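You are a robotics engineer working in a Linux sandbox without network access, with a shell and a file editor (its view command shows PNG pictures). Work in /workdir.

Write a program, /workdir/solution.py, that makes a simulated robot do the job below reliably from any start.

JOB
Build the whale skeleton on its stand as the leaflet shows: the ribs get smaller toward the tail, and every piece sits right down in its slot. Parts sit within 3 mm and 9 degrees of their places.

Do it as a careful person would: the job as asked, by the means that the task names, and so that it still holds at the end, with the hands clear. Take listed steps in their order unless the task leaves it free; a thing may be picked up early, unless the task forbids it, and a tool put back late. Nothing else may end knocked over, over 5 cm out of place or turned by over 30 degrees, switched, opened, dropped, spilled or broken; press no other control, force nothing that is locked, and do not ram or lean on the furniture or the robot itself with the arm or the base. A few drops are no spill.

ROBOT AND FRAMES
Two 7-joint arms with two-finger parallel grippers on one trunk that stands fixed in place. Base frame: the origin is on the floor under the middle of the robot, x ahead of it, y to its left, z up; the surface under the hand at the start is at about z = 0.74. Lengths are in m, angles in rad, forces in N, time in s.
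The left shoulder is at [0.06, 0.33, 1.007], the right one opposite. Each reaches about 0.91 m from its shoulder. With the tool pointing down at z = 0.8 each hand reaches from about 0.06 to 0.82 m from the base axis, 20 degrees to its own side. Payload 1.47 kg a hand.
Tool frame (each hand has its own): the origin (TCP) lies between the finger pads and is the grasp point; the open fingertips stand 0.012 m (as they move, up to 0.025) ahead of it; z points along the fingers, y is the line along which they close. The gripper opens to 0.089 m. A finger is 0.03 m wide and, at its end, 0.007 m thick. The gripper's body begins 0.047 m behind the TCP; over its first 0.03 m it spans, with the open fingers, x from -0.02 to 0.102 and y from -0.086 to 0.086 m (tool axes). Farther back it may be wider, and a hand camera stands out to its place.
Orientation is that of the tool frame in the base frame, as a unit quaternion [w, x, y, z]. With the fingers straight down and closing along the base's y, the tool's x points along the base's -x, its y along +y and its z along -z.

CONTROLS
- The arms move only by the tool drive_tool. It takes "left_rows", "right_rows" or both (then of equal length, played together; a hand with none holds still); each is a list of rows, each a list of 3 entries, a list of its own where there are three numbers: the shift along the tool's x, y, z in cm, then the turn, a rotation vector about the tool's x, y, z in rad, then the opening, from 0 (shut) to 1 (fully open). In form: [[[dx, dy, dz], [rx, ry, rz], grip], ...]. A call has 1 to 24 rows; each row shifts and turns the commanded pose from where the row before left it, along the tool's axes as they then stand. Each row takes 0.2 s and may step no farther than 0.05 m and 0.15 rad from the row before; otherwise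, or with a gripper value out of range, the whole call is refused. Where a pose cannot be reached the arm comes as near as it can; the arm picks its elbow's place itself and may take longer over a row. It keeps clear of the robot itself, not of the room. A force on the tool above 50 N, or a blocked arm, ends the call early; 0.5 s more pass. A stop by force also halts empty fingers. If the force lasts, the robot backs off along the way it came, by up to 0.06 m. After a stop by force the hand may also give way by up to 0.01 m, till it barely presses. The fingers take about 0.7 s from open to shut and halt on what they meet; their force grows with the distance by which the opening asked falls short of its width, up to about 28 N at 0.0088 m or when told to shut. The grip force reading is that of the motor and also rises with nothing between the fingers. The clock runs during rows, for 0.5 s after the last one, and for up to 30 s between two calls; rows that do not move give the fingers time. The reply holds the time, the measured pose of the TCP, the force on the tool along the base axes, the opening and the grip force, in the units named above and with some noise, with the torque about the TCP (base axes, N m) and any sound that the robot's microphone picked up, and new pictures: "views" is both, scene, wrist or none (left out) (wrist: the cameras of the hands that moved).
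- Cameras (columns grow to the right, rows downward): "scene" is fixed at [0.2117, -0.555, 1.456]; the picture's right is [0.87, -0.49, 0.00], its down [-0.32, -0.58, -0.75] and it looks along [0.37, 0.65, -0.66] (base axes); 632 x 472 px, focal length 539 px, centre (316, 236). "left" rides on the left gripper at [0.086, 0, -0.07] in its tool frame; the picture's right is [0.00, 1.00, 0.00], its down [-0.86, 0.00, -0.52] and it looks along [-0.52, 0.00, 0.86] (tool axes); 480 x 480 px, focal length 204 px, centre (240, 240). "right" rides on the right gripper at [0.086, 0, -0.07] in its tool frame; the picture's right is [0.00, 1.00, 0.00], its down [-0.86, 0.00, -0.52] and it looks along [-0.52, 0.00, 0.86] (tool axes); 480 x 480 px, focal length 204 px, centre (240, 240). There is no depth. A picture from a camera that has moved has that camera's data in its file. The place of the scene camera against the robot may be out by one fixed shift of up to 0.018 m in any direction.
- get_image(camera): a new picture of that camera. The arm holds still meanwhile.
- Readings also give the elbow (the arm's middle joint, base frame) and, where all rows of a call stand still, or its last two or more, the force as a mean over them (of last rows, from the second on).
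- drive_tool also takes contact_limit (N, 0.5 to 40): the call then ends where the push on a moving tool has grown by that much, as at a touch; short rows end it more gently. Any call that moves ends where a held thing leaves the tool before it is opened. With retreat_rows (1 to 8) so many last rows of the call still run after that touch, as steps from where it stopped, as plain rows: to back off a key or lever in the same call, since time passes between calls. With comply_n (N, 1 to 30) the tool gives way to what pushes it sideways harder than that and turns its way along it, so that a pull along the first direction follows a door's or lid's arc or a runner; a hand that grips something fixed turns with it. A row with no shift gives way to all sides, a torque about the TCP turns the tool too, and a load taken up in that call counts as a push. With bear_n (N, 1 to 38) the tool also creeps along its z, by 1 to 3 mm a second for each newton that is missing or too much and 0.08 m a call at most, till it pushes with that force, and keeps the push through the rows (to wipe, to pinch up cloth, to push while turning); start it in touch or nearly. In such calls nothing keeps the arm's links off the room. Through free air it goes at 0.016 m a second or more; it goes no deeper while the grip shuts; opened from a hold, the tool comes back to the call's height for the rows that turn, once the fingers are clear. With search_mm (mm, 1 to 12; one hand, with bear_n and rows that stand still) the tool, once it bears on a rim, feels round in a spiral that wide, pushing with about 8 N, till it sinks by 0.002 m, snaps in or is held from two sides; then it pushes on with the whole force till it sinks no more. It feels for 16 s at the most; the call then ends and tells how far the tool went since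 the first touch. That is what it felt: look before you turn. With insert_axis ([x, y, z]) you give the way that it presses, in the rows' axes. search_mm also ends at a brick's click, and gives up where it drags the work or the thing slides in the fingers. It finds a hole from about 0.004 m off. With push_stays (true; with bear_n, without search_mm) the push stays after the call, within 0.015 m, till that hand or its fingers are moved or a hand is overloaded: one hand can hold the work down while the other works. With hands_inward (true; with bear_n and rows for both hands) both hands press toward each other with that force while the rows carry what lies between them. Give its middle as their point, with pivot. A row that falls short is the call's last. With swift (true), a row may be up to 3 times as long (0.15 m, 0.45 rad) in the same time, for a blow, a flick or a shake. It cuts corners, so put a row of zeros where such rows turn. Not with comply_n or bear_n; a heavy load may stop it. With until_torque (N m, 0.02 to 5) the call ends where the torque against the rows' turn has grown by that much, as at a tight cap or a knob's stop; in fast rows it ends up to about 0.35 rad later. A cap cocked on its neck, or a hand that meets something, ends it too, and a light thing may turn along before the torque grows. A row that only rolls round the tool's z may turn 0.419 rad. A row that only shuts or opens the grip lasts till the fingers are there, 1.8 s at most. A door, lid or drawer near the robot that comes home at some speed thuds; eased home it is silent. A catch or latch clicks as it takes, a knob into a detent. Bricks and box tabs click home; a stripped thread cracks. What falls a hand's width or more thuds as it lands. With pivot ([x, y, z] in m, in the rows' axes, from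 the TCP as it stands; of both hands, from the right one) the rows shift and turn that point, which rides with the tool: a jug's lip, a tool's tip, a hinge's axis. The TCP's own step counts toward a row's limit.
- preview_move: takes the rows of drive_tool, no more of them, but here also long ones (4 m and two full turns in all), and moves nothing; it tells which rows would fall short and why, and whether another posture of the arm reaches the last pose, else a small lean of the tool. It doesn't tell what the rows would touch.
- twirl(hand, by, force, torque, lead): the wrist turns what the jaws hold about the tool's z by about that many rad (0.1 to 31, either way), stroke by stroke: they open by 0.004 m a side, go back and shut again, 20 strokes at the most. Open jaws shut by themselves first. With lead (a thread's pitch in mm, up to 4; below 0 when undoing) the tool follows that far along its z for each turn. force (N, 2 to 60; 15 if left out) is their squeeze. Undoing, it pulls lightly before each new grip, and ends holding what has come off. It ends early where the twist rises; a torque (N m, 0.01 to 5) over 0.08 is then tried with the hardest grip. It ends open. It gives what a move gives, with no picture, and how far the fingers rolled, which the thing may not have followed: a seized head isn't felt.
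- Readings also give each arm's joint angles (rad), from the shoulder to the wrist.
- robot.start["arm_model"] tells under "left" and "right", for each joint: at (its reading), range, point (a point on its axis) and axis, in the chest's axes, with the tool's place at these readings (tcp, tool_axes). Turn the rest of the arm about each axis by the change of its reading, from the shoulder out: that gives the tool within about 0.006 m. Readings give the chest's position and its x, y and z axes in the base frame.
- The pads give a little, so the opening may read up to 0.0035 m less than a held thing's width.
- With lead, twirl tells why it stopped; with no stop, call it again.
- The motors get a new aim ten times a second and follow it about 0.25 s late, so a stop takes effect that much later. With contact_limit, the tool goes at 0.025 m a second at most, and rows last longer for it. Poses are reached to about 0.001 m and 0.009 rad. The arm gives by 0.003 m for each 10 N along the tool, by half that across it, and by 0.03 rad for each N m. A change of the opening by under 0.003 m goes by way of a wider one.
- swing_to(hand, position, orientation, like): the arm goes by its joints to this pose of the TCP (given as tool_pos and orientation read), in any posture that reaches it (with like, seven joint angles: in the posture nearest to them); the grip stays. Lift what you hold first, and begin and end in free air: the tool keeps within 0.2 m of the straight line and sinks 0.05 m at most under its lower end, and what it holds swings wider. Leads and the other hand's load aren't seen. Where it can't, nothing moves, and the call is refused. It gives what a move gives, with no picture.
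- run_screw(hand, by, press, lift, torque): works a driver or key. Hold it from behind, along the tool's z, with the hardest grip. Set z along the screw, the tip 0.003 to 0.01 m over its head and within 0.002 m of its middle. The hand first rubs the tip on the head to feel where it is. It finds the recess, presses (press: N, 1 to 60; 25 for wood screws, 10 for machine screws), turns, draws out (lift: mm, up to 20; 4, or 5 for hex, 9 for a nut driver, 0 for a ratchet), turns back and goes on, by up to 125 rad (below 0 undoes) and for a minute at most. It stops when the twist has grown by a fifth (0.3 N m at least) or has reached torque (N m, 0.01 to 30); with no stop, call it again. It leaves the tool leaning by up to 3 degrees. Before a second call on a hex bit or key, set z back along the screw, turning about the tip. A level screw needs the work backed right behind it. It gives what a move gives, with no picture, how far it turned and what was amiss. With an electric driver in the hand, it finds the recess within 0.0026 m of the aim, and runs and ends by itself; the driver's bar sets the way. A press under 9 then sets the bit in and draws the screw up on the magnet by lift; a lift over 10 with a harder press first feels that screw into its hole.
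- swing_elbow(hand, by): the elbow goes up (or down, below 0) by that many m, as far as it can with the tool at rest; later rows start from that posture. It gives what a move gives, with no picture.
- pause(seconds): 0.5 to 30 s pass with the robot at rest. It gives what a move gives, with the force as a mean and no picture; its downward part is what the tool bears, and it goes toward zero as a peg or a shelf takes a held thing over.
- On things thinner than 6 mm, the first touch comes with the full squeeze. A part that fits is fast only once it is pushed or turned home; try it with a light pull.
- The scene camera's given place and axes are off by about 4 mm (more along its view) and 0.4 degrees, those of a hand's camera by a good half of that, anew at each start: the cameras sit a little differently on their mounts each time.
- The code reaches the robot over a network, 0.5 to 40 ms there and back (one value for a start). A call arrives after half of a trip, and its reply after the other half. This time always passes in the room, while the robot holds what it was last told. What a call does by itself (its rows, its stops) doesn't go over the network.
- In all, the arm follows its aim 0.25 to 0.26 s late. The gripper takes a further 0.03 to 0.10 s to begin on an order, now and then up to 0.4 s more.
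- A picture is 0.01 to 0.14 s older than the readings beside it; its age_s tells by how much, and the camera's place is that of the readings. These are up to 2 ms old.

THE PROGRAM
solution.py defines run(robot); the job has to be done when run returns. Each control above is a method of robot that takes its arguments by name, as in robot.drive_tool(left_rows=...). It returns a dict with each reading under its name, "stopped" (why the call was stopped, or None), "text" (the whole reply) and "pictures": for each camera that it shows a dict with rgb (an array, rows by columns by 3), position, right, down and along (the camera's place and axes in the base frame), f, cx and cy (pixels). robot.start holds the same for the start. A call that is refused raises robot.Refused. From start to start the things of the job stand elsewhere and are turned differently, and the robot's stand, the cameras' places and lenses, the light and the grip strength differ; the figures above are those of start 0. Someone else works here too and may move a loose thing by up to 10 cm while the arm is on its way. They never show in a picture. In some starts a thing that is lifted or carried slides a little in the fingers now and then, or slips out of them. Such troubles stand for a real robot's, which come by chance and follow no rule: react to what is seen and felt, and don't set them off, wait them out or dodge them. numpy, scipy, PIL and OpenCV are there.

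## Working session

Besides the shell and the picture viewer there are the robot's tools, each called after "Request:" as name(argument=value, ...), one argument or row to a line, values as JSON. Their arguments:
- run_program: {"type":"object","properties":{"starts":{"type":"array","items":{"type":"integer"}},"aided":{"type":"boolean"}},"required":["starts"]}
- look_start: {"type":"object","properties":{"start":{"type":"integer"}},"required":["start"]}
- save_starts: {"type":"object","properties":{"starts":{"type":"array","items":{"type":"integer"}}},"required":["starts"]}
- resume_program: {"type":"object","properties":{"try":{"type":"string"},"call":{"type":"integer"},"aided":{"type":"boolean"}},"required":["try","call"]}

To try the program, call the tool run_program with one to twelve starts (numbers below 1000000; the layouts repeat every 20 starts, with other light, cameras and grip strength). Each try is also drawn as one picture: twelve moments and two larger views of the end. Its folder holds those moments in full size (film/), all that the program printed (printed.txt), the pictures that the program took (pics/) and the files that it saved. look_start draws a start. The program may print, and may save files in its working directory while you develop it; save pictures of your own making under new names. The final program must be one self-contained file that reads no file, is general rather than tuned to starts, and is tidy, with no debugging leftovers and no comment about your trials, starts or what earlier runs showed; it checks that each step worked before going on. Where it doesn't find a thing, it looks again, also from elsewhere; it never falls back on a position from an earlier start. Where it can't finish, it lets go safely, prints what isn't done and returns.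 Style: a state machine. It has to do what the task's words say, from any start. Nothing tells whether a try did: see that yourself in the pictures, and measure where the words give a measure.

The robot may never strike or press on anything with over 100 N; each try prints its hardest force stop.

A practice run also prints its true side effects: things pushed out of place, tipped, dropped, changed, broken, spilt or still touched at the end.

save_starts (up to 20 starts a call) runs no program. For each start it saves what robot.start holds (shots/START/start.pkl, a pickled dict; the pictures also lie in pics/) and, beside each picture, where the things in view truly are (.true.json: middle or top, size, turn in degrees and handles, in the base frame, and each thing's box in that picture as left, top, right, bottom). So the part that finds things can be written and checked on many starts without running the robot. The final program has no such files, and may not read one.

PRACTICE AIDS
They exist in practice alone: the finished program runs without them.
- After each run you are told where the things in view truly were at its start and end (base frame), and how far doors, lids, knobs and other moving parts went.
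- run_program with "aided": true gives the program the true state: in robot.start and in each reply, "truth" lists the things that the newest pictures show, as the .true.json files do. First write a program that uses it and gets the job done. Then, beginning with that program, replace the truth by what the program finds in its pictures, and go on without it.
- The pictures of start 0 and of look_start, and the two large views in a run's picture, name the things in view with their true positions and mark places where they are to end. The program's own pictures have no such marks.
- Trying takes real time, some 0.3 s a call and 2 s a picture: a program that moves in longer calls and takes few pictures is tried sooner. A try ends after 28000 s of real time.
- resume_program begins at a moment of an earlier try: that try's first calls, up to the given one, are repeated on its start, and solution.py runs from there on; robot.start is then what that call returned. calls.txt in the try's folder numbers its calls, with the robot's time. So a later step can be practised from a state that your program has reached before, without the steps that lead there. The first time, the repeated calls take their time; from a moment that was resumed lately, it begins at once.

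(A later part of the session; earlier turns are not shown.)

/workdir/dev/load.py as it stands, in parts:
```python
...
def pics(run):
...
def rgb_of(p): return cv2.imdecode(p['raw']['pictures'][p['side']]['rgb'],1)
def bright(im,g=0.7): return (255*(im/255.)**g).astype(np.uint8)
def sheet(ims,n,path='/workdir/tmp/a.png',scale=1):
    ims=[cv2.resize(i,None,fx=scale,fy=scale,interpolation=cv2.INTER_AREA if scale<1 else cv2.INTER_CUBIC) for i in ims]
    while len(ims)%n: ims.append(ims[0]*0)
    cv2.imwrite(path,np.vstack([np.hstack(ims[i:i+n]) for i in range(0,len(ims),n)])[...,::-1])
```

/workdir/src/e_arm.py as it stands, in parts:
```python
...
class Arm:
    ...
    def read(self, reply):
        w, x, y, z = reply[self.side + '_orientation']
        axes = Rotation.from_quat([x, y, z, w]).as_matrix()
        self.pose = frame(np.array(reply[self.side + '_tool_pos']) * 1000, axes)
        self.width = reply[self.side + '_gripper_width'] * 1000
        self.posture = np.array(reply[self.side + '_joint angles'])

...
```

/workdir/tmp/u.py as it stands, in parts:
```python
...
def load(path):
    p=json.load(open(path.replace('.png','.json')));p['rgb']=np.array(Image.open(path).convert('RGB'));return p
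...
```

```bash
cd /workdir; cat dev/layout.py dev/recorder.py dev/blind.py dev/load.py
```

```text
MS={0:(500,150),1:(450,0),2:(500,0),3:(600,150),4:(550,50),5:(550,50),6:(400,100),7:(400,-50),8:(500,50),9:(500,0),10:(500,100),11:(450,0),12:(550,100),13:(450,100),14:(500,50),15:(500,100),16:(550,0),17:(450,100),18:(550,0),19:(450,-50)}
def known_layout(M):
    mx,my=M;P=[]
    def up(kind,x,y): P.append(Piece(kind,shift(mx+x,my+y,749-kind.surface[:,1].min())@ALONG))
    for k,L in ((LEG,[(90,120),(90,45)]),(SPINE,[(150,-40)]),(FLIPPERS,[(90,-130)]),(LARGE_RIB,[(-110,300),(-30,210),(50,300)]),(MEDIUM_RIB,[(-30,305),(50,205)]),(SMALL_RIB,[(-110,205),(130,260)]),(WIDE_BONE,[(-120,110),(-120,-40),(-120,-115)]),(NARROW_BONE,[(-120,35),(-120,-185)])):
        for x,y in L: up(k,x,y)
    for k,x in ((FLUKE,-85),(SKULL,26.5),(JAW,125)): P.append(Piece(k,shift(mx+x,my-345,761.5)))
    return shift(mx,my-10,749),np.array([170,390.]),shift(mx-15,my-40,771),P
def known_rails(P):
    out=[]
    for p in P:
        if p.kind in FLAT_KINDS: continue
        x0,x1=p.kind.surface[:,0].min()-8,p.kind.surface[:,0].max()+8;y=p.kind.surface[:,1].min()+10
        out.append(transform(p.pose,np.array([(x,y,z) for x in np.arange(x0,x1,4) for z in (-9,-3.5,3.5,9)])))
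    return np.vstack(out)

import pickle as _pickle, time as _time
class Recorder:
    """dev only: logs calls and replies"""
    def __init__(s,robot):
        s._r=robot;s.start=robot.start;s.Refused=robot.Refused;s.log=[('start',{},s._pack(robot.start),0)];s.t0=_time.time();s.notes=[];s.truth=robot.start.get('truth')
    def _pack(s,r):
        r=dict(r)
        if r.get('pictures'): r['pictures']={k:dict(p,rgb=cv2.imencode('.png',p['rgb'])[1]) for k,p in r['pictures'].items()}
        return r
    def note(s,*a): s.notes.append((len(s.log),)+a)
    def __getattr__(s,name):
        def call(**kw):
            try: r=getattr(s._r,name)(**kw)
            except s.Refused as e:
                s.log.append((name,kw,str(e),_time.time()-s.t0));raise
            s.log.append((name,kw,s._pack(r),_time.time()-s.t0))
            if 'truth' in r and r.get('pictures'): s.truth=r['truth']
            return r
        return call
    def save(s): _pickle.dump((s.log,s.notes),open('log.pkl','wb'))

np.set_printoptions(suppress=True,precision=1,linewidth=200)
def blind(robot):
    arms=[Arm(robot,'left'),Arm(robot,'right')]
    T=robot.start['truth'];M=None
    for t in T:
        if t['name']=='whale spine': M=(round(t['centre'][0]*1000-150),round(t['centre'][1]*1000+35))
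        if t['name']=='flipper piece': M=(round(t['centre'][0]*1000-90),round(t['centre'][1]*1000+130))
    print('M',M);robot.note('M',M)
    mat,half,base,P=known_layout(M);rails=known_rails(P);spine=None
    def space(skip=None): return Space(mat,half,np.vstack([rails,transform(base,BASE.surface)]+[transform(q.pose,q.kind.surface) for q in P if q is not skip]))
    def park(a):
        goal=pointing_down((330,440 if a.side=='left' else -440,1060),0)
        if max(apart(a.pose,goal))<20: return
        if a.pose[2,3]<990:
            r=find_route(space(),a.chain,a.aim,goal,a.opening)
            if r: print('park',a.follow(r,45));return
        if not a.swing(goal):
            r=find_route(space(),a.chain,a.aim,goal,a.opening);print('park refused',r and a.follow(r,45))
    def snap(a,tag,near=None):
        robot.get_image(camera=a.side);robot.note('pic',tag,a.side)
        if near is not None:
            T=[t for t in robot.truth if near.kind.name in t['name']]
            for t in sorted(T,key=lambda t:np.linalg.norm(np.array(t['centre'])*1000-a.pose[:3,3]))[:1]+[t for t in robot.truth if 'spine' in t['name'] and near.kind is not SPINE and t['tilt']]: print('   T',tag,t['name'],t['centre'],t['yaw'],t['tilt'],t['foot_top_z'],'tcp',a.pose[:3,3])
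    def look(a,eye,target,tag,**kw):
        r=find_lookout(space(),a,np.array(eye,float),target,**kw)
        if not r: print('no lookout',tag,a.side,eye);return False
        e=a.follow(r,45)
        if e!='done': print('look',tag,e,a.posture)
        snap(a,tag);return True
    for a in arms: park(a)
    for a,sg in zip(arms,(1,-1)):
        if not a.swing(pointing_down((400,sg*120,1120),sg*90)): print('overview refused')
        snap(a,'overview')
        B=lambda *p:transform(base,np.array(p,float))
        for eye,tg,pit in (((0,90,205),(0,0,0),(0,)),((70,0,205),(0,0,0),(0,)),((0,-90,205),(0,0,0),(0,)),((-10,0,230),(0,0,0),(25,)),((-30,sg*190,190),(0,0,0),(-25,))):
            look(a,B(*eye),B(*tg),'cal',pitches=pit)
        for x,y in ((-110,100),(110,100),(110,290),(-110,290)):
            look(a,transform(mat,np.array([x,sg*y,250.])),transform(mat,np.array([0,sg*y,0.])),'survey')
        park(a)
    for st in leaflet_steps():
        print('=====',st.name)
        p=[p for p in P if p.kind is st.kind and p.step is None][0];p.step=st
        seat=(spine if st.on_spine else base)@st.seat;D=st.kind.depth
        sp=space(p);g=choose_grasp(sp,arms,p,[seat@t for t in st.kind.twins],D)
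        if not g: print('NO GRASP');continue
        a=g.arm;robot.note('piece',st.name,p.pose,g.tool,g.goal,a.side)
        for o in arms:
            if o is not a: park(o)
        take,put=p.pose@g.tool,g.goal@g.tool
        a.opening=g.opening
        for tag,pose in (('top',take@shift(-60,0,-HOVER-15)),('hover',take@shift(z=-HOVER))):
            r=find_route(space(),a.chain,a.aim,pose,a.opening)
            if not r: print('no route',tag);continue
            e=a.follow(r,40);snap(a,tag,p if tag=='hover' else None)
            if e!='done': print(tag,e)
        a.follow([take@shift(z=-28)],12);e=a.follow([take],4,contact_limit=5);a.set_opening(0)
        print('grip',a.side,e,'w',a.width,'q',np.round(a.posture*57.3),'err',a.pose[:3,3]-take[:3,3]);snap(a,'grip',p)
        def lost(where):
            print('LOST',where,a.pose[:3,3]);snap(a,'lost',p);robot.note('lost',where,a.pose);at=a.pose[:3,3]*[1,1,0]
            a.set_opening(60);a.follow([raised(a.aim,20)]);P.remove(p)
            for d in ((0,0),(90,0),(0,90),(0,-90),(-90,0)): look(a,at+[*d,1040],at+[0,0,760],'seek')
            print([(t['name'],t['centre'],t['tilt']) for t in robot.truth if t['tilt']>3])
        if abs(a.width-g.width)>3.5: lost('empty')
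        else:
          while True:
            held=transform(invert(g.tool),p.kind.surface[::3])
            if a.follow([raised(take,LIFT)],5)=='lost': lost('lift');break
            r=find_route(sp,a.chain,a.aim,raised(put,D+ABOVE),g.width,held)
            e=a.follow(r[:-1]+[raised(put,D+ABOVE+6)],22)
            if e=='done': e=a.follow([r[-1]],3)
            if e=='lost': lost('carry');break
            if e!='done': print('carry',e)
            snap(a,'above',p);print('   err',a.pose[:3,3]-r[-1][:3,3],'q',np.round(a.posture*57.3))
            if st.kind is LEG:
                e=a.follow([raised(put,-3)],2,contact_limit=4)
                if a.pose[2,3]-put[2,3]>6 and e!='lost':
                    rep=robot.drive_tool(**{a.side+'_rows':[[[0,0,0],[0,0,0],0]]*2},bear_n=6,search_mm=3);a.read(rep);a.aim=a.pose;print('   searched')
            elif st.kind in FLAT_KINDS:
                e=a.follow([raised(put,D-3.5)],1.5,contact_limit=4);snap(a,'engaged',p);print('   err',a.pose[:3,3]-put[:3,3])
                if e!='lost':
                    sp_t=[t for t in robot.truth if 'spine' in t['name']]
                    if not sp_t or sp_t[0]['tilt']==0: e=a.follow([raised(put,3)],1.5,contact_limit=4)
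            else:
                e=a.follow([raised(put,6)],2,contact_limit=4);snap(a,'engaged',p)
                if e=='done': e=a.follow([raised(put,2)],2,contact_limit=4)
            print('   insert',e,'short by',round(a.pose[2,3]-put[2,3],1))
            if e=='lost': lost('insert');break
            snap(a,'seated',p)
            a.set_opening(g.width+EASE);a.follow([raised(a.aim,28)],4);a.follow([raised(a.aim,25)],12);p.pose=seat;snap(a,'done',p)
            break
        if st.kind is SPINE:
            spine=seat
            if p not in P: print('spine lost');return
            look(a,transform(base,np.array([-120,40,230.])),transform(base,np.array([0,40,90.])),'spine')
            look(a,transform(base,np.array([0,0,290.])),transform(base,np.array([0,0,90.])),'spine')
        if st.kind is LEG and p not in P: print('leg lost');return
    for eye,tg in (((-130,100,220),(0,100,90)),((-130,-100,220),(0,-100,90)),((0,0,300),(0,0,90)),((110,-60,230),(0,-60,90))):
        look(a,transform(base,np.array(eye,float)),transform(base,np.array(tg,float)),'final')
    park(a)
def run(robot):
    rec=Recorder(robot)
    try: blind(rec)
    finally: rec.save();print('calls',len(rec.log),'real',rec.log[-1][3])
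import glob,pickle,time,sys,os
for _f in sorted(glob.glob('/workdir/src/[a-y]_*.py')): exec(compile(open(_f).read(),_f,'exec'))
exec(open('/workdir/dev/layout.py').read())
np.set_printoptions(suppress=True,precision=2,linewidth=200)
def unpack(r):
    if isinstance(r,dict) and r.get('pictures'):
        r=dict(r);r['pictures']={k:dict(p,rgb=cv2.imdecode(p['rgb'],1)) for k,p in r['pictures'].items()}
    return r
def getlog(run): return pickle.load(open(glob.glob(f'/workdir/runs/{run}*')[0]+'/log.pkl','rb'))
def rpose(r,h):
    w,x,y,z=r[h+'_orientation'];return frame(np.array(r[h+'_tool_pos'])*1000,Rotation.from_quat([x,y,z,w]).as_matrix())
def pics(run):
    "list of dicts: tag, side, picture, last reply, piece note, truth"
    log,notes=getlog(run);out=[];piece=None
    for n in notes:
        if n[1]=='piece': piece=n[2:]
        if n[1]=='pic':
            i=n[0]-1;last=[l[2] for l in log[:i] if isinstance(l[2],dict) and 't' in l[2]][-1]
            out.append(dict(i=i,tag=n[2],side=n[3],raw=log[i][2],last=last,piece=piece,truth=log[i][2].get('truth')))
    return out,log[0][2],notes
def rgb_of(p): return cv2.imdecode(p['raw']['pictures'][p['side']]['rgb'],1)
def bright(im,g=0.7): return (255*(im/255.)**g).astype(np.uint8)
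def sheet(ims,n,path='/workdir/tmp/a.png',scale=1):
    ims=[cv2.resize(i,None,fx=scale,fy=scale,interpolation=cv2.INTER_AREA if scale<1 else cv2.INTER_CUBIC) for i in ims]
    while len(ims)%n: ims.append(ims[0]*0)
    cv2.imwrite(path,np.vstack([np.hstack(ims[i:i+n]) for i in range(0,len(ims),n)])[...,::-1])
```

```bash
cd /workdir; cat tmp/fit0.py; cat tmp/b1.py; cat runs/013_start3/printed.txt | head -150
```

```text
# offline fitter, units mm
import numpy as np,cv2
from scipy.spatial.transform import Rotation as Rot
from scipy.optimize import least_squares
from u import pk,sheet
np.set_printoptions(suppress=True,linewidth=200,precision=3)
def rv(v): return Rot.from_rotvec(v).as_matrix()
def tcp(last,h):
    w,x,y,z=last[h+'_orientation'];return np.array(last[h+'_tool_pos'])*1000,Rot.from_quat([x,y,z,w]).as_matrix()
def campose(p):
    R=np.array([p['right'],p['down'],p['along']]).T;U,_,V=np.linalg.svd(R);return np.array(p['position'])*1000,U@V
AX={'y':np.array([[1,0,0],[0,0,1],[0,1,0.]]),'x':np.array([[0,1,0],[0,0,1],[1,0,0.]]),'z':np.eye(3)} # rows: u,v,w in piece frame
def area(L): return 0.5*np.sum(L[:,0]*np.roll(L[:,1],-1)-L[:,1]*np.roll(L[:,0],-1))
class Prism:
    def __init__(s,loops,axis,w0,w1):
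        s.B=AX[axis];s.w0,s.w1=w0,w1;s.loops=[]
        for i,L in enumerate(loops):
            L=np.array(L,float)
            if (area(L)>0)!=(i==0): L=L[::-1]
            s.loops.append(L)
        s.a=np.vstack(s.loops);s.b=np.vstack([np.roll(L,-1,0) for L in s.loops])
        d=s.b-s.a;n=np.c_[d[:,1],-d[:,0]];n/=np.linalg.norm(n,axis=1)[:,None];s.n=n
        s.prev=np.concatenate([np.roll(np.arange(len(L)),1)+o for L,o in zip(s.loops,np.cumsum([0]+[len(L) for L in s.loops]))])
    def edges(s):
        m=len(s.a);n3=np.c_[s.n,np.zeros(m)];W=np.tile([0,0,1.],(m,1))
        at=lambda P,w:np.c_[P,np.full(m,w)]
        A=np.vstack([at(s.a,s.w1),at(s.a,s.w0),at(s.a,s.w0)]);Bb=np.vstack([at(s.b,s.w1),at(s.b,s.w0),at(s.a,s.w1)])
        n1=np.vstack([W,-W,n3]);n2=np.vstack([n3,n3,n3[s.prev]])
        return [v@s.B for v in (A,Bb,n1,n2)]
    def hides(s,X,c):
        X=X@s.B.T;c=s.B@c;d=c-X;d/=np.linalg.norm(d,axis=1)[:,None];X=X+0.3*d
        dw=np.where(abs(d[:,2])<1e-9,1e-9,d[:,2])
        t0=(s.w0-X[:,2])/dw;t1=(s.w1-X[:,2])/dw;lo=np.maximum(np.minimum(t0,t1),0);hi=np.minimum(np.maximum(t0,t1),1000)
        ok=hi>lo;P=X[:,:2]+lo[:,None]*d[:,:2];Q=X[:,:2]+hi[:,None]*d[:,:2]
        cr=lambda a,b:a[...,0]*b[...,1]-a[...,1]*b[...,0]
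        e=(s.b-s.a)[None];pq=(Q-P)[:,None];ap=s.a[None]-P[:,None];den=cr(pq,e);den=np.where(abs(den)<1e-12,1e-12,den)
        t=cr(ap,e)/den;u=cr(ap,pq)/den
        hit=((t>0)&(t<1)&(u>=0)&(u<=1)).any(1)
        ya,yb=s.a[None,:,1],s.b[None,:,1];py=P[:,1:2]
        xs=s.a[None,:,0]+(py-ya)/np.where(yb==ya,1e-9,yb-ya)*e[...,0]
        ins=(((ya>py)!=(yb>py))&(xs>P[:,:1])).sum(1)%2==1
        return ok&(hit|ins)
def edges(prisms): return [np.vstack(v) for v in zip(*[p.edges() for p in prisms])]
def project(K,X):
    x=X[:,:2]/X[:,2:];r2=(x*x).sum(1)[:,None]
    return K[1:3]+K[0]*x*(1+K[3]*r2+(K[4]*r2*r2 if len(K)>4 else 0))
def sample(prisms,R,t,K,step=2.5,crease=True):
    "R,t: piece->camera. returns edge idx, frac, silhouette flag"
    A,B,n1,n2=edges(prisms);c=-R.T@t
    f1=((c-A)*n1).sum(1)>0;f2=((c-A)*n2).sum(1)>0
    Ac,Bc=A@R.T+t,B@R.T+t
    use=(f1!=f2)|(f1&f2&((n1*n2).sum(1)<0.6)&crease)
    I=[];F=[]
    for i in np.nonzero(use)[0]:
        if min(Ac[i,2],Bc[i,2])<10: L=300
        else: L=min(600,np.linalg.norm(np.diff(project(K*[1,1,1,0,0][:len(K)],np.array([Ac[i],Bc[i]])),axis=0)))
        n=int((L-2)/step)+(L>2.2)
        if n>0: I+=[i]*n;F+=list(0.5+(np.arange(n)-(n-1)/2)*step/L)
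    I=np.array(I,int);F=np.array(F);X=A[I]+F[:,None]*(B-A)[I]
    ok=(X@R.T+t)[:,2]>20
    for p in prisms: ok&=~p.hides(X,c)
    return I[ok],F[ok],(f1!=f2)[I[ok]]
def points(prisms,I,F):
    A,B,_,_=edges(prisms);return A[I]+F[:,None]*(B-A)[I],(B-A)[I]
def search(img,uv,nrm,rng):
    s=np.arange(-rng-1,rng+1.01,0.25);tan=np.c_[-nrm[:,1],nrm[:,0]];prof=0
    for t in (-0.8,0,0.8):
        q=(uv[:,None]+s[None,:,None]*nrm[:,None]+t*tan[:,None]-0.5).astype(np.float32)
        prof=prof+cv2.remap(img,q[...,0],q[...,1],cv2.INTER_CUBIC,borderMode=cv2.BORDER_REPLICATE)/3
    g=np.linalg.norm(prof[:,6:]-prof[:,:-6],axis=2);sg=s[3:-3]
    pkk=(g[:,1:-1]>=g[:,:-2])&(g[:,1:-1]>g[:,2:])
    sc=np.where(pkk,g[:,1:-1]*np.exp(-0.5*(sg[1:-1]/(0.6*rng))**2),0);k=sc.argmax(1)+1;i=np.arange(len(k))
    a,b,c=g[i,k-1],g[i,k],g[i,k+1];off=sg[k]+0.25*0.5*(a-c)/np.minimum(a-2*b+c,-1e-6)
    return off,np.where(sc.max(1)>0,b,0)
def measure(img,prisms,R,t,K,rng,mask=None,thr=6,step=2.5,crease=True):
    I,F,sil=sample(prisms,R,t,K,step,crease);X,D=points(prisms,I,F)
    uv=project(K,X@R.T+t);d=project(K,(X+1e-3*D)@R.T+t)-uv;d/=np.linalg.norm(d,axis=1)[:,None];n=np.c_[d[:,1],-d[:,0]]
    H,W=img.shape[:2];ok=(uv>4).all(1)&(uv<[W-4,H-4]).all(1)
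    if mask is not None: ok&=mask[np.clip(uv[:,1].astype(int),0,H-1),np.clip(uv[:,0].astype(int),0,W-1)]
    I,F,uv,n=I[ok],F[ok],uv[ok],n[ok]
    if not len(I): return I,F,uv,n,np.zeros(0)
    off,g=search(img,uv,n,rng);ok=g>thr
    return I[ok],F[ok],(uv+off[:,None]*n)[ok],n[ok],np.minimum(g[ok]/25,1)
def draw(rgb,prisms,R,t,K,z=3,gamma=0.7,box=None):
    I,F,s=sample(prisms,R,t,K,0.7);X,_=points(prisms,I,F);uv=project(K,X@R.T+t)
    im=cv2.resize((255*(rgb/255.)**gamma).astype(np.uint8),None,fx=z,fy=z,interpolation=cv2.INTER_CUBIC)
    for (u,v),q in zip(uv*z,s):
        if 0<=u<im.shape[1] and 0<=v<im.shape[0]: im[int(v),int(u)]=(255,0,0) if q else (0,80,255)
    return im,uv
OPEN=np.ones((480,480),np.uint8)
cv2.fillPoly(OPEN,[np.array([[0,480],[0,365],[70,345],[135,272],[168,272],[168,330],[120,395],[360,395],[312,330],[312,272],[345,272],[410,345],[480,365],[480,480]])],0);OPEN=OPEN>0
def rect(x0,x1,y0,y1): return [(x0,y0),(x1,y0),(x1,y1),(x0,y1)]
def measure(img,prisms,R,t,K,rng,mask=None,thr=6,step=2.5,crease=True,only=None,gap=1.2):
    I,F,sil=sample(prisms,R,t,K,step,crease);X,D=points(prisms,I,F)
    uv=project(K,X@R.T+t);d=project(K,(X+1e-3*D)@R.T+t)-uv;d/=np.linalg.norm(d,axis=1)[:,None];n=np.c_[d[:,1],-d[:,0]]
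    H,W=img.shape[:2];ok=(uv>4).all(1)&(uv<[W-4,H-4]).all(1)
    if mask is not None: ok&=mask[np.clip(uv[:,1].astype(int),0,H-1),np.clip(uv[:,0].astype(int),0,W-1)]
    I,F,uv,n,d,sil=I[ok],F[ok],uv[ok],n[ok],d[ok],sil[ok]
    if not len(I): return I,F,uv,n,np.zeros(0)
    off,g=search(img,uv,n,rng);ok=g>thr
    q=uv+off[:,None]*n
    # another model edge nearer to the found point?
    dd=q[:,None]-uv[None];al=abs((dd*d[None]).sum(2));ac=abs((dd*n[None]).sum(2))
    other=(I[:,None]!=I[None])&(abs(n@n.T)>0.8)&(al<step*0.55)
    near=np.where(other,ac,99).min(1)
    ok&=near>abs(off)
    w=np.minimum(g/25,1)*np.where(near<gap+abs(off),0.3,1)
    if only is not None: ok&=only(I)
    return I[ok],F[ok],q[ok],n[ok],w[ok]
def feat(rgb,lum=1.):
    M=np.array([[lum/3**.5]*3,[2**-.5,-2**-.5,0],[6**-.5,6**-.5,-2*6**-.5]],np.float32);return rgb.astype(np.float32)@M.T
CAL4={'left':np.array([0.4,-0.25,1.08,-3.2,-0.36,2.3,-5.3]),'right':np.array([1.58,3.5,-0.85,3.2,0.64,1.7,0])}
def cam4(p,c=None):
    c=CAL4[p['hand']] if c is None else c
    t,R=campose(p);tp,Rt=tcp(p['last'],p['hand']);t=tp+Rt@[86,0,-70]+R@c[:3];R=R@rv(c[3:6]/1000)
    return t,R,np.array([p['f']*(1+c[6]/1000),p['cx'],p['cy'],0])
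def rectify(p,o,ex,ey,w,h,res,gamma=0.7):
    t,R,K=cam4(p);gx,gy=np.meshgrid((np.arange(w)+.5)*res,(np.arange(h)+.5)*res)
    X=np.asarray(o)+gx[...,None]*np.asarray(ex)+gy[...,None]*np.asarray(ey)
    uv=project(K,(X.reshape(-1,3)-t)@R).reshape(h,w,2).astype(np.float32)-0.5
    return cv2.remap((255*(p['rgb']/255.)**gamma).astype(np.uint8),uv[...,0],uv[...,1],cv2.INTER_CUBIC)
from fit0 import *
import pickle,sys
P=pk('/workdir/runs/007_start4/cal_*.pkl')
print([ (p['f'],p['cx'],p['cy']) for p in (P[0],P[-1])])
names='hw hl s1 s2 sw st H'.split()
def model(g):
    hw,hl,s1,s2,sw,st,H=g
    return [Prism([rect(-hw,hw,-hl,hl),rect(-sw,sw,s1-st,s1+st),rect(-sw,sw,s2-st,s2+st)],'z',-H,0)]
g0=np.array([50,140,63,-63,12.3,2.8,20.])
# per hand: mount t(3), mount r(3), offset(3), f, k1, cx, cy, base rot(3)
x=np.r_[g0,534.5,9.5,770,0,0,0,np.zeros(32)]
mode=sys.argv[1]
def cam(x,p):
    c=x[13:29] if p['hand']=='left' else x[29:45]
    t,R=campose(p)
    if mode=='tcp':
        tp,Rt=tcp(p['last'],p['hand']);t=tp+Rt@[86,0,-70]
    t=t+R@c[:3]+c[6:9];R=rv(c[13:16]/1000)@R@rv(c[3:6]/1000)
    K=np.array([p['f']*(1+c[9]/1000),p['cx']+c[11],p['cy']+c[12],c[10]/1000])
    Rb=rv(x[10:13]/1000)
    return R.T@Rb,R.T@(x[7:10]-t),K
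free=dict(a.split('=') for a in sys.argv[2:])
sg=lambda k,d:float(free.get(k,d))
c=np.r_[[3]*3,[6]*3,[2]*3,sg('f',1e-3),sg('k',1e-3),sg('c',1e-3),sg('c',1e-3),[sg('r',1e-3)]*3]
sig=np.r_[[10]*7,30,30,30,sg('t',1e-3),sg('t',1e-3),30,c,c];x0=x.copy()
for rng in (4,3,2,1.5,1.5):
    M=[measure(feat(p['rgb'],sg('lum',0.2))*2,model(x[:7]),*cam(x,p),rng,OPEN) for p in P]
    def res(x,split=False):
        m=model(x[:7]);A,B,_,_=edges(m);out=[]
        for p,(I,F,q,n,w) in zip(P,M):
            R,t,K=cam(x,p);X=A[I]+F[:,None]*(B-A)[I];out.append(((project(K,X@R.T+t)-q)*n).sum(1)*w)
        return out if split else np.r_[np.concatenate(out),0.3*(x-x0)/sig]
    x=least_squares(res,x,loss='cauchy',f_scale=max(0.3,rng/5),x_scale=np.minimum(sig,1),max_nfev=15).x
r=res(x,True)
print('geom',x[:7],'pose',x[7:13]);print('L',x[13:29]);print('R',x[29:45])
print('mad',np.array([np.median(abs(v))*1.48 for v in r]),np.median(abs(np.concatenate(r)))*1.48)
pickle.dump(x,open('b1.pkl','wb'))
sheet([draw(P[i]['rgb'],model(x[:7]),*cam(x,P[i]),z=2)[0] for i in (1,4,6,12)],2,'s1.png')
for p,(I,F,q,n,w),v in zip(P,M,r):
    s=''
    for e in range(4):
        for ee in (e,e+12):
            k=I==ee
            if k.sum()>8:
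                c=np.polyfit(F[k]-0.5,(v/w)[k],1);s+=f' | {ee:2d}: {c[1]:5.2f} {c[0]:5.2f} ({np.std((v/w)[k]-np.polyval(c,F[k]-.5)):.2f})'
    print(p['hand'][0],s)
M (600, 150)
park done
===== front leg
   T hover stand leg [0.69, 0.27, 0.807] -90.0 0 [0.749, 0.864] tcp [690.2 269.3 908.1]
grip left done w 5.1000000000000005 q [ 7. 38. -2. 82.  2. 60. 94.] err [-0.2 -0.5  0.3]
   T grip stand leg [0.69, 0.27, 0.807] -90.0 0 [0.749, 0.864] tcp [689.8 269.5 858.4]
   T above stand leg [0.586, 0.173, 0.837] -180.0 0 [0.779, 0.895] tcp [585.4 173.1 888.8]
   err [0.4 0.1 0.7] q [  4.  20.  14. 105.  -6.  56.  21.]
   searched
   insert touch short by 0.2
   T seated stand leg [0.585, 0.174, 0.817] -180.0 1 [0.759, 0.875] tcp [584.  175.6 868.3]
   T done stand leg [0.585, 0.173, 0.817] -180.0 0 [0.759, 0.874] tcp [584.1 175.3 920.9]
===== rear leg
   T hover stand leg [0.69, 0.195, 0.807] -90.0 0 [0.749, 0.864] tcp [689.6 195.9 907.6]
grip left done w 5.1000000000000005 q [ 14.  40.  -2.  78.   1.  62. 101.] err [ 0.1  0.6 -0.1]
   T grip stand leg [0.69, 0.195, 0.807] -90.0 0 [0.749, 0.864] tcp [690.1 195.6 858. ]
   T above stand leg [0.584, 0.047, 0.836] 180.0 0 [0.778, 0.894] tcp [584.5  47.2 887.6]
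   err [-0.5  0.2 -0.5] q [ 13.  30.  18.  92. -10.  60.  34.]
   searched
   insert touch short by -0.4
   T seated stand leg [0.586, 0.048, 0.817] 180.0 1 [0.759, 0.875] tcp [587.3  48.6 867.7]
   T done stand leg [0.585, 0.047, 0.817] -180.0 0 [0.759, 0.874] tcp [587.9  47.9 920.7]
===== spine
   T hover whale spine [0.75, 0.115, 0.771] -90.0 0 [0.749, 0.794] tcp [750.6 131.4 836. ]
grip left done w 5.3 q [ -0.  67.  29.  50. -13.  63. -73.] err [ 0.1 -0.2  0.2]
   T grip whale spine [0.75, 0.115, 0.771] -90.0 0 [0.749, 0.794] tcp [750.1 118.2 788.3]
   T above whale spine [0.586, 0.116, 0.889] -90.0 0 [0.866, 0.911] tcp [585.5 118.3 905.5]
   err [ 0.5 -0.1 -0.6] q [-20.  24.  42. 106.  -3.  51. -70.]
   T engaged whale spine [0.586, 0.114, 0.867] -90.0 0 [0.845, 0.89] tcp [586.1 117.5 884.2]
   insert done short by 2.2
   T seated whale spine [0.586, 0.115, 0.863] -90.0 0 [0.841, 0.886] tcp [585.4 117.3 880.3]
   T done whale spine [0.585, 0.115, 0.861] -90.0 0 [0.839, 0.884] tcp [585.7 117.8 933.4]
===== large rib in notch 2
   T hover large rib [0.49, 0.45, 0.797] -90.0 0 [0.749, 0.845] tcp [498.4 450.2 901. ]
grip left done w 11.799999999999999 q [ -4.   7. -11. 129.   2.  44. 164.] err [ 0.7 -0.3  0.9]
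   T grip large rib [0.49, 0.45, 0.797] -90.0 0 [0.749, 0.846] tcp [498.7 449.7 851.4]
   T above large rib [0.585, 0.183, 0.883] -180.0 0 [0.835, 0.932] tcp [585.3 173.7 937.8]
   err [ 0.3 -0.3  1. ] q [  8.  16.   9. 101.  -3.  63. 109.]
   T engaged large rib [0.585, 0.183, 0.857] -180.0 0 [0.809, 0.905] tcp [585.  173.8 911.1]
   insert done short by 2.5
   T seated large rib [0.585, 0.183, 0.853] -180.0 0 [0.805, 0.901] tcp [585.2 173.6 907.3]
   T done large rib [0.585, 0.182, 0.851] -180.0 0 [0.803, 0.899] tcp [584.7 173.3 960. ]
===== large rib in notch 3
   T hover large rib [0.57, 0.36, 0.797] -90.0 0 [0.749, 0.845] tcp [562.5 359.2 901. ]
grip left done w 12.0 q [ -5.  15.   2. 118.  -1.  47.  -3.] err [ 0.4 -0.4  0.4]
   T grip large rib [0.57, 0.36, 0.797] -90.0 0 [0.749, 0.846] tcp [562.4 359.6 850.9]
   T above large rib [0.585, 0.163, 0.885] 0.0 0 [0.837, 0.934] tcp [585.3 155.1 939. ]
   err [ 0.3 -0.9  0.2] q [ 14.  17.   5.  99.  -2.  63. 109.]
   T engaged large rib [0.585, 0.163, 0.859] 0.0 0 [0.811, 0.907] tcp [585.3 155.4 912.8]
   insert done short by 2.8
   T seated large rib [0.585, 0.163, 0.856] 0.0 0 [0.807, 0.904] tcp [585.6 155.5 909.6]
   T done large rib [0.585, 0.164, 0.853] 0.0 0 [0.805, 0.901] tcp [586.  155.6 962.4]
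===== large rib in notch 4
   T hover large rib [0.65, 0.45, 0.797] -90.0 0 [0.749, 0.845] tcp [658.1 449.7 902. ]
grip left done w 11.9 q [  0.  35. -15.  89.   9.  57. 163.] err [ 1.  -0.3  0.8]
   T grip large rib [0.65, 0.45, 0.797] -90.0 0 [0.749, 0.845] tcp [659.  449.7 851.3]
   T above large rib [0.585, 0.146, 0.886] -180.0 0 [0.838, 0.934] tcp [585.5 136.6 940.4]
   err [ 0.5 -1.4  0.2] q [ 18.  18.   3.  98.  -1.  64. 111.]
   T engaged large rib [0.585, 0.147, 0.86] -180.0 0 [0.812, 0.908] tcp [585.  137.7 914.2]
   insert done short by 2.4
   T seated large rib [0.585, 0.147, 0.856] -180.0 0 [0.808, 0.904] tcp [585.5 137.5 910.6]
   T done large rib [0.585, 0.146, 0.855] -180.0 0 [0.807, 0.903] tcp [584.9 137.8 963.1]
===== medium rib in notch 5
   T hover medium rib [0.57, 0.455, 0.789] -90.0 0 [0.749, 0.829] tcp [578.6 454.8 885.7]
grip left done w 12.0 q [  2.  22. -17. 112.   8.  47. 160.] err [ 0.8 -0.1  1.1]
   T grip medium rib [0.57, 0.455, 0.789] -90.0 0 [0.749, 0.829] tcp [578.8 454.9 835.6]
   T above medium rib [0.585, 0.129, 0.895] -180.0 0 [0.855, 0.935] tcp [584.8 119.5 941.2]
   err [-0.2 -0.5  0.1] q [ 20.  19.   2.  96.  -1.  65. 112.]
   T engaged medium rib [0.585, 0.129, 0.869] -180.0 0 [0.829, 0.909] tcp [585.2 119.9 914.9]
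   insert done short by 1.5
   T seated medium rib [0.585, 0.129, 0.864] -180.0 0 [0.824, 0.904] tcp [585.1 119.7 910.6]
   T done medium rib [0.585, 0.128, 0.863] -180.0 0 [0.823, 0.904] tcp [585.4 119.6 964.5]
===== medium rib in notch 6
   T hover medium rib [0.65, 0.355, 0.789] -90.0 0 [0.749, 0.829] tcp [642.5 355.  884.9]
grip left done w 12.1 q [-5. 30.  3. 99. -2. 51. -1.] err [ 0.3 -0.3  0.6]
   T grip medium rib [0.65, 0.355, 0.789] -90.0 1 [0.749, 0.83] tcp [642.3 354.7 835.1]
   T above medium rib [0.585, 0.109, 0.895] 0.0 1 [0.855, 0.936] tcp [585.2 101.7 941.2]
   err [ 0.2 -0.3 -0.1] q [ 22.  21.   2.  94.  -1.  65. 114.]
   T engaged medium rib [0.585, 0.109, 0.869] 0.0 0 [0.829, 0.91] tcp [584.9 101.4 914.9]
   insert done short by 1.8
   T seated medium rib [0.585, 0.109, 0.866] 0.0 0 [0.825, 0.906] tcp [584.9 101.3 911.1]
   T done medium rib [0.585, 0.11, 0.864] 0.0 0 [0.824, 0.904] tcp [584.9 102.  964.3]
===== small rib in notch 7
   T hover small rib [0.49, 0.355, 0.781] -90.0 0 [0.749, 0.813] tcp [482.1 354.9 868.4]
grip left done w 12.3 q [ 10.   6. -13. 138.   2.  37.  -5.] err [-0.4  0.3 -0.1]
   T grip small rib [0.49, 0.355, 0.781] -90.0 0 [0.749, 0.813] tcp [481.6 355.3 818.4]
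   T above small rib [0.585, 0.092, 0.904] 0.0 0 [0.872, 0.936] tcp [584.5  83.8 941.1]
   err [-0.5 -0.2  0. ] q [ 25.  22.   0.  92.  -0.  66. 116.]
   T engaged small rib [0.584, 0.093, 0.878] 0.0 0 [0.846, 0.91] tcp [584.4  84.2 915. ]
   insert done short by 1.6
   T seated small rib [0.585, 0.092, 0.874] 0.0 0 [0.841, 0.906] tcp [584.4  84.1 910.7]
   T done small rib [0.585, 0.092, 0.871] 0.0 0 [0.839, 0.904] tcp [585.   83.6 963.6]
===== small rib in notch 8
   T hover small rib [0.73, 0.41, 0.781] -90.0 0 [0.749, 0.813] tcp [721.3 410.7 868.2]
grip left done w 11.799999999999999 q [-8. 48.  1. 71. -1. 61. -6.] err [-0.1  0.1  0.8]
   T grip small rib [0.73, 0.41, 0.781] -90.0 0 [0.749, 0.813] tcp [721.9 410.1 819.3]
   T above small rib [0.585, 0.074, 0.902] 0.0 0 [0.87, 0.934] tcp [585.4  65.7 940.2]
   err [ 0.4 -0.3 -0. ] q [ 30.  24.  -4.  89.   2.  67. 116.]
   T engaged small rib [0.586, 0.074, 0.877] 0.0 0 [0.845, 0.909] tcp [585.9  65.2 914.5]
   insert done short by 2.0
   T seated small rib [0.586, 0.074, 0.872] 0.0 0 [0.84, 0.905] tcp [586.1  65.3 910.2]
   T done small rib [0.585, 0.074, 0.871] 0.0 0 [0.839, 0.903] tcp [585.5  65.5 963.6]
===== flipper piece in notch 1
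   T hover flipper piece [0.69, 0.02, 0.787] -90.0 0 [0.749, 0.825] tcp [682.4  20.2 884.4]
grip left done w 11.9 q [23. 56.  8. 54. -7. 70. 30.] err [ 0.4 -0.5  0.5]
   T grip flipper piece [0.69, 0.02, 0.787] -90.0 0 [0.749, 0.826] tcp [682.4  19.5 835. ]
   T above flipper piece [0.585, 0.199, 0.887] -180.0 0 [0.848, 0.925] tcp [585.1 206.8 934.4]
   err [ 0.1 -1.2  0.2] q [ -1.  15.  16. 104.  -5.  62. -73.]
   T engaged flipper piece [0.585, 0.2, 0.861] -180.0 0 [0.823, 0.9] tcp [585.2 207.5 908.5]
   insert done short by 2.0
   T seated flipper piece [0.585, 0.2, 0.857] -180.0 0 [0.818, 0.895] tcp [585.  207.3 904.2]
   T done flipper piece [0.585, 0.2, 0.854] -180.0 0 [0.816, 0.893] tcp [584.7 206.7 957.4]
===== wide tail bone in notch 9
   T hover wide tail bone [0.48, 0.26, 0.772] -90.0 0 [0.749, 0.795] tcp [471.1 259.4 848.3]
grip left done w 12.0 q [ -6.   8.  15. 140.  -4.  33.  13.] err [-0.1 -0.4  0.1]
   T grip wide tail bone [0.48, 0.26, 0.772] -90.0 1 [0.749, 0.795] tcp [471.9 259.6 798.6]
   T above wide tail bone [0.585, 0.056, 0.912] 0.0 1 [0.888, 0.935] tcp [585.1  47.5 937.9]
   err [ 0.1 -0.5 -0.9] q [  5.  29.  30.  87. -15.  68. 128.]
   T engaged wide tail bone [0.585, 0.056, 0.885] 0.0 1 [0.862, 0.909] tcp [585.4  47.3 911.8]
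   insert done short by 1.6
   T seated wide tail bone [0.585, 0.056, 0.882] 0.0 1 [0.859, 0.905] tcp [585.1  47.3 908.4]
   T done wide tail bone [0.585, 0.056, 0.88] 0.0 0 [0.857, 0.903] tcp [585.   47.7 961.4]
===== wide tail bone in notch 10
park done
no route top
no route hover
grip right done w 12.200000000000001 q [  27.   41.   24.   90.  -20.   53. -122.] err [0.3 0.3 0.7]
   T grip wide tail bone [0.48, 0.11, 0.772] -90.0 1 [0.749, 0.795] tcp [488.3 110.3 799.2]
   T above wide tail bone [0.585, 0.04, 0.91] -180.0 1 [0.886, 0.933] tcp [585.   31.4 936.7]
   err [ 0.   1.4 -0.1] q [ 26.  35.  12.  74.  -8.  72. -52.]
   T engaged wide tail bone [0.585, 0.039, 0.883] -180.0 1 [0.86, 0.906] tcp [584.2  30.5 909.9]
   insert done short by 1.8
   T seated wide tail bone [0.585, 0.039, 0.879] -180.0 1 [0.856, 0.903] tcp [584.4  30.4 906.6]
   T done wide tail bone [0.585, 0.038, 0.878] 180.0 0 [0.855, 0.901] tcp [584.6  31.  960. ]
===== wide tail bone in notch 11
   T hover wide tail bone [0.48, 0.035, 0.772] -90.0 0 [0.749, 0.795] tcp [487.4  35.2 847.9]
grip right done w 11.9 q [  18.   33.   25.  105.  -19.   46. -127.] err [-0.6  0.6 -0.5]
   T grip wide tail bone [0.48, 0.036, 0.772] -90.0 1 [0.749, 0.795] tcp [487.4  35.6 798. ]
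   T above wide tail bone [0.584, 0.02, 0.908] -180.0 0 [0.885, 0.931] tcp [583.9  12.6 933.6]
   err [-1.1  0.6 -0.6] q [ 21.  33.  17.  78. -10.  70. -51.]
   T engaged wide tail bone [0.584, 0.02, 0.882] -180.0 0 [0.859, 0.905] tcp [584.2  12.2 907.8]
   insert done short by 1.7
   T seated wide tail bone [0.584, 0.02, 0.878] -180.0 0 [0.855, 0.901] tcp [584.1  12.2 903.9]
   T done wide tail bone [0.585, 0.02, 0.875] -180.0 0 [0.852, 0.898] tcp [584.1  12.6 956.8]
===== narrow tail bone in notch 12
no route top
   T hover narrow tail bone [0.48, 0.185, 0.768] -90.0 0 [0.749, 0.787] tcp [487.5 185.4 848.1]
grip right done w 11.700000000000001 q [  32.   55.   30.   69.  -27.   63. -116.] err [-0.9  0.1 -0.9]
   T grip narrow tail bone [0.48, 0.185, 0.768] -90.0 1 [0.749, 0.787] tcp [487.1 185.1 797.6]
   T above narrow tail bone [0.585, 0.001, 0.901] -180.0 1 [0.882, 0.92] tcp [584.6  -6.1 930.7]
```

```bash
cd /workdir; cat > tmp/v1.py <<'E'
exec(open('/workdir/dev/load.py').read())
P,start,notes=pics('013_start7')
print([(k,p['tag'],p['side']) for k,p in enumerate(P)])
print(P[0]['raw']['pictures'][P[0]['side']].keys(), {k:v for k,v in P[0]['raw']['pictures'][P[0]['side']].items() if k!='rgb'})
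ims=[bright(rgb_of(p)) for p in P[:20]]
sheet(ims,5,scale=0.6)
E
python3 tmp/v1.py
```

```text
[(0, 'overview', 'left'), (1, 'cal', 'left'), (2, 'cal', 'left'), (3, 'cal', 'left'), (4, 'cal', 'left'), (5, 'cal', 'left'), (6, 'survey', 'left'), (7, 'survey', 'left'), (8, 'survey', 'left'), (9, 'survey', 'left'), (10, 'overview', 'right'), (11, 'cal', 'right'), (12, 'cal', 'right'), (13, 'cal', 'right'), (14, 'cal', 'right'), (15, 'cal', 'right'), (16, 'survey', 'right'), (17, 'survey', 'right'), (18, 'survey', 'right'), (19, 'survey', 'right'), (20, 'top', 'left'), (21, 'hover', 'left'), (22, 'grip', 'left'), (23, 'above', 'left'), (24, 'seated', 'left'), (25, 'done', 'left'), (26, 'top', 'left'), (27, 'hover', 'left'), (28, 'grip', 'left'), (29, 'above', 'left'), (30, 'seated', 'left'), (31, 'done', 'left'), (32, 'top', 'right'), (33, 'hover', 'right'), (34, 'grip', 'right'), (35, 'above', 'right'), (36, 'engaged', 'right'), (37, 'seated', 'right'), (38, 'done', 'right'), (39, 'spine', 'right'), (40, 'spine', 'right'), (41, 'top', 'left'), (42, 'hover', 'left'), (43, 'grip', 'left'), (44, 'above', 'left'), (45, 'engaged', 'left'), (46, 'seated', 'left'), (47, 'done', 'left'), (48, 'top', 'right'), (49, 'hover', 'right'), (50, 'grip', 'right'), (51, 'lost', 'right'), (52, 'seek', 'right'), (53, 'seek', 'right'), (54, 'seek', 'right'), (55, 'seek', 'right'), (56, 'seek', 'right'), (57, 'top', 'left'), (58, 'hover', 'left'), (59, 'grip', 'left'), (60, 'above', 'left'), (61, 'engaged', 'left'), (62, 'seated', 'left'), (63, 'done', 'left'), (64, 'top', 'right'), (65, 'hover', 'right'), (66, 'grip', 'right'), (67, 'lost', 'right'), (68, 'seek', 'right'), (69, 'seek', 'right'), (70, 'seek', 'right'), (71, 'seek', 'right'), (72, 'seek', 'right'), (73, 'top', 'left'), (74, 'hover',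 'left'), (75, 'grip', 'left'), (76, 'above', 'left'), (77, 'engaged', 'left'), (78, 'seated', 'left'), (79, 'done', 'left'), (80, 'top', 'right'), (81, 'hover', 'right'), (82, 'grip', 'right'), (83, 'above', 'right'), (84, 'engaged', 'right'), (85, 'seated', 'right'), (86, 'done', 'right'), (87, 'top', 'left'), (88, 'hover', 'left'), (89, 'grip', 'left'), (90, 'above', 'left'), (91, 'engaged', 'left'), (92, 'seated', 'left'), (93, 'done', 'left'), (94, 'hover', 'left'), (95, 'grip', 'left'), (96, 'above', 'left'), (97, 'engaged', 'left'), (98, 'seated', 'left'), (99, 'done', 'left'), (100, 'top', 'right'), (101, 'hover', 'right'), (102, 'grip', 'right'), (103, 'above', 'right'), (104, 'engaged', 'right'), (105, 'seated', 'right'), (106, 'done', 'right'), (107, 'hover', 'right'), (108, 'grip', 'right'), (109, 'above', 'right'), (110, 'engaged', 'right'), (111, 'seated', 'right'), (112, 'done', 'right'), (113, 'top', 'right'), (114, 'hover', 'right'), (115, 'grip', 'right'), (116, 'above', 'right'), (117, 'engaged', 'right'), (118, 'seated', 'right'), (119, 'done', 'right'), (120, 'hover', 'right'), (121, 'grip', 'right'), (122, 'above', 'right'), (123, 'engaged', 'right'), (124, 'seated', 'right'), (125, 'done', 'right'), (126, 'top', 'left'), (127, 'hover', 'left'), (128, 'grip', 'left'), (129, 'above', 'left'), (130, 'engaged', 'left'), (131, 'seated', 'left'), (132, 'done', 'left'), (133, 'top', 'right'), (134, 'hover', 'right'), (135, 'grip', 'right'), (136, 'lost', 'right'), (137, 'seek', 'right'), (138, 'seek', 'right'), (139, 'seek', 'right'), (140, 'seek', 'right'), (141, 'seek', 'right'), (142, 'top', 'right'), (143, 'hover', 'right'), (144, 'grip', 'right'), (145, 'above', 'right'), (146, 'engaged', 'right'), (147, 'seated', 'right'), (148, 'done', 'right'), (149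, 'top', 'right'), (150, 'hover', 'right'), (151, 'grip', 'right'), (152, 'above', 'right'), (153, 'engaged', 'right'), (154, 'seated', 'right'), (155, 'done', 'right'), (156, 'final', 'right'), (157, 'final', 'right'), (158, 'final', 'right'), (159, 'final', 'right')]
dict_keys(['position', 'right', 'down', 'along', 'f', 'cx', 'cy', 'age_s', 'rgb']) {'position': array([0.4 , 0.21, 1.19]), 'right': array([ 1.  , -0.01, -0.  ]), 'down': array([-0.  , -0.86,  0.52]), 'along': array([-0.  , -0.52, -0.86]), 'f': 204.4, 'cx': 240.0, 'cy': 240.0, 'age_s': 0.033}
```

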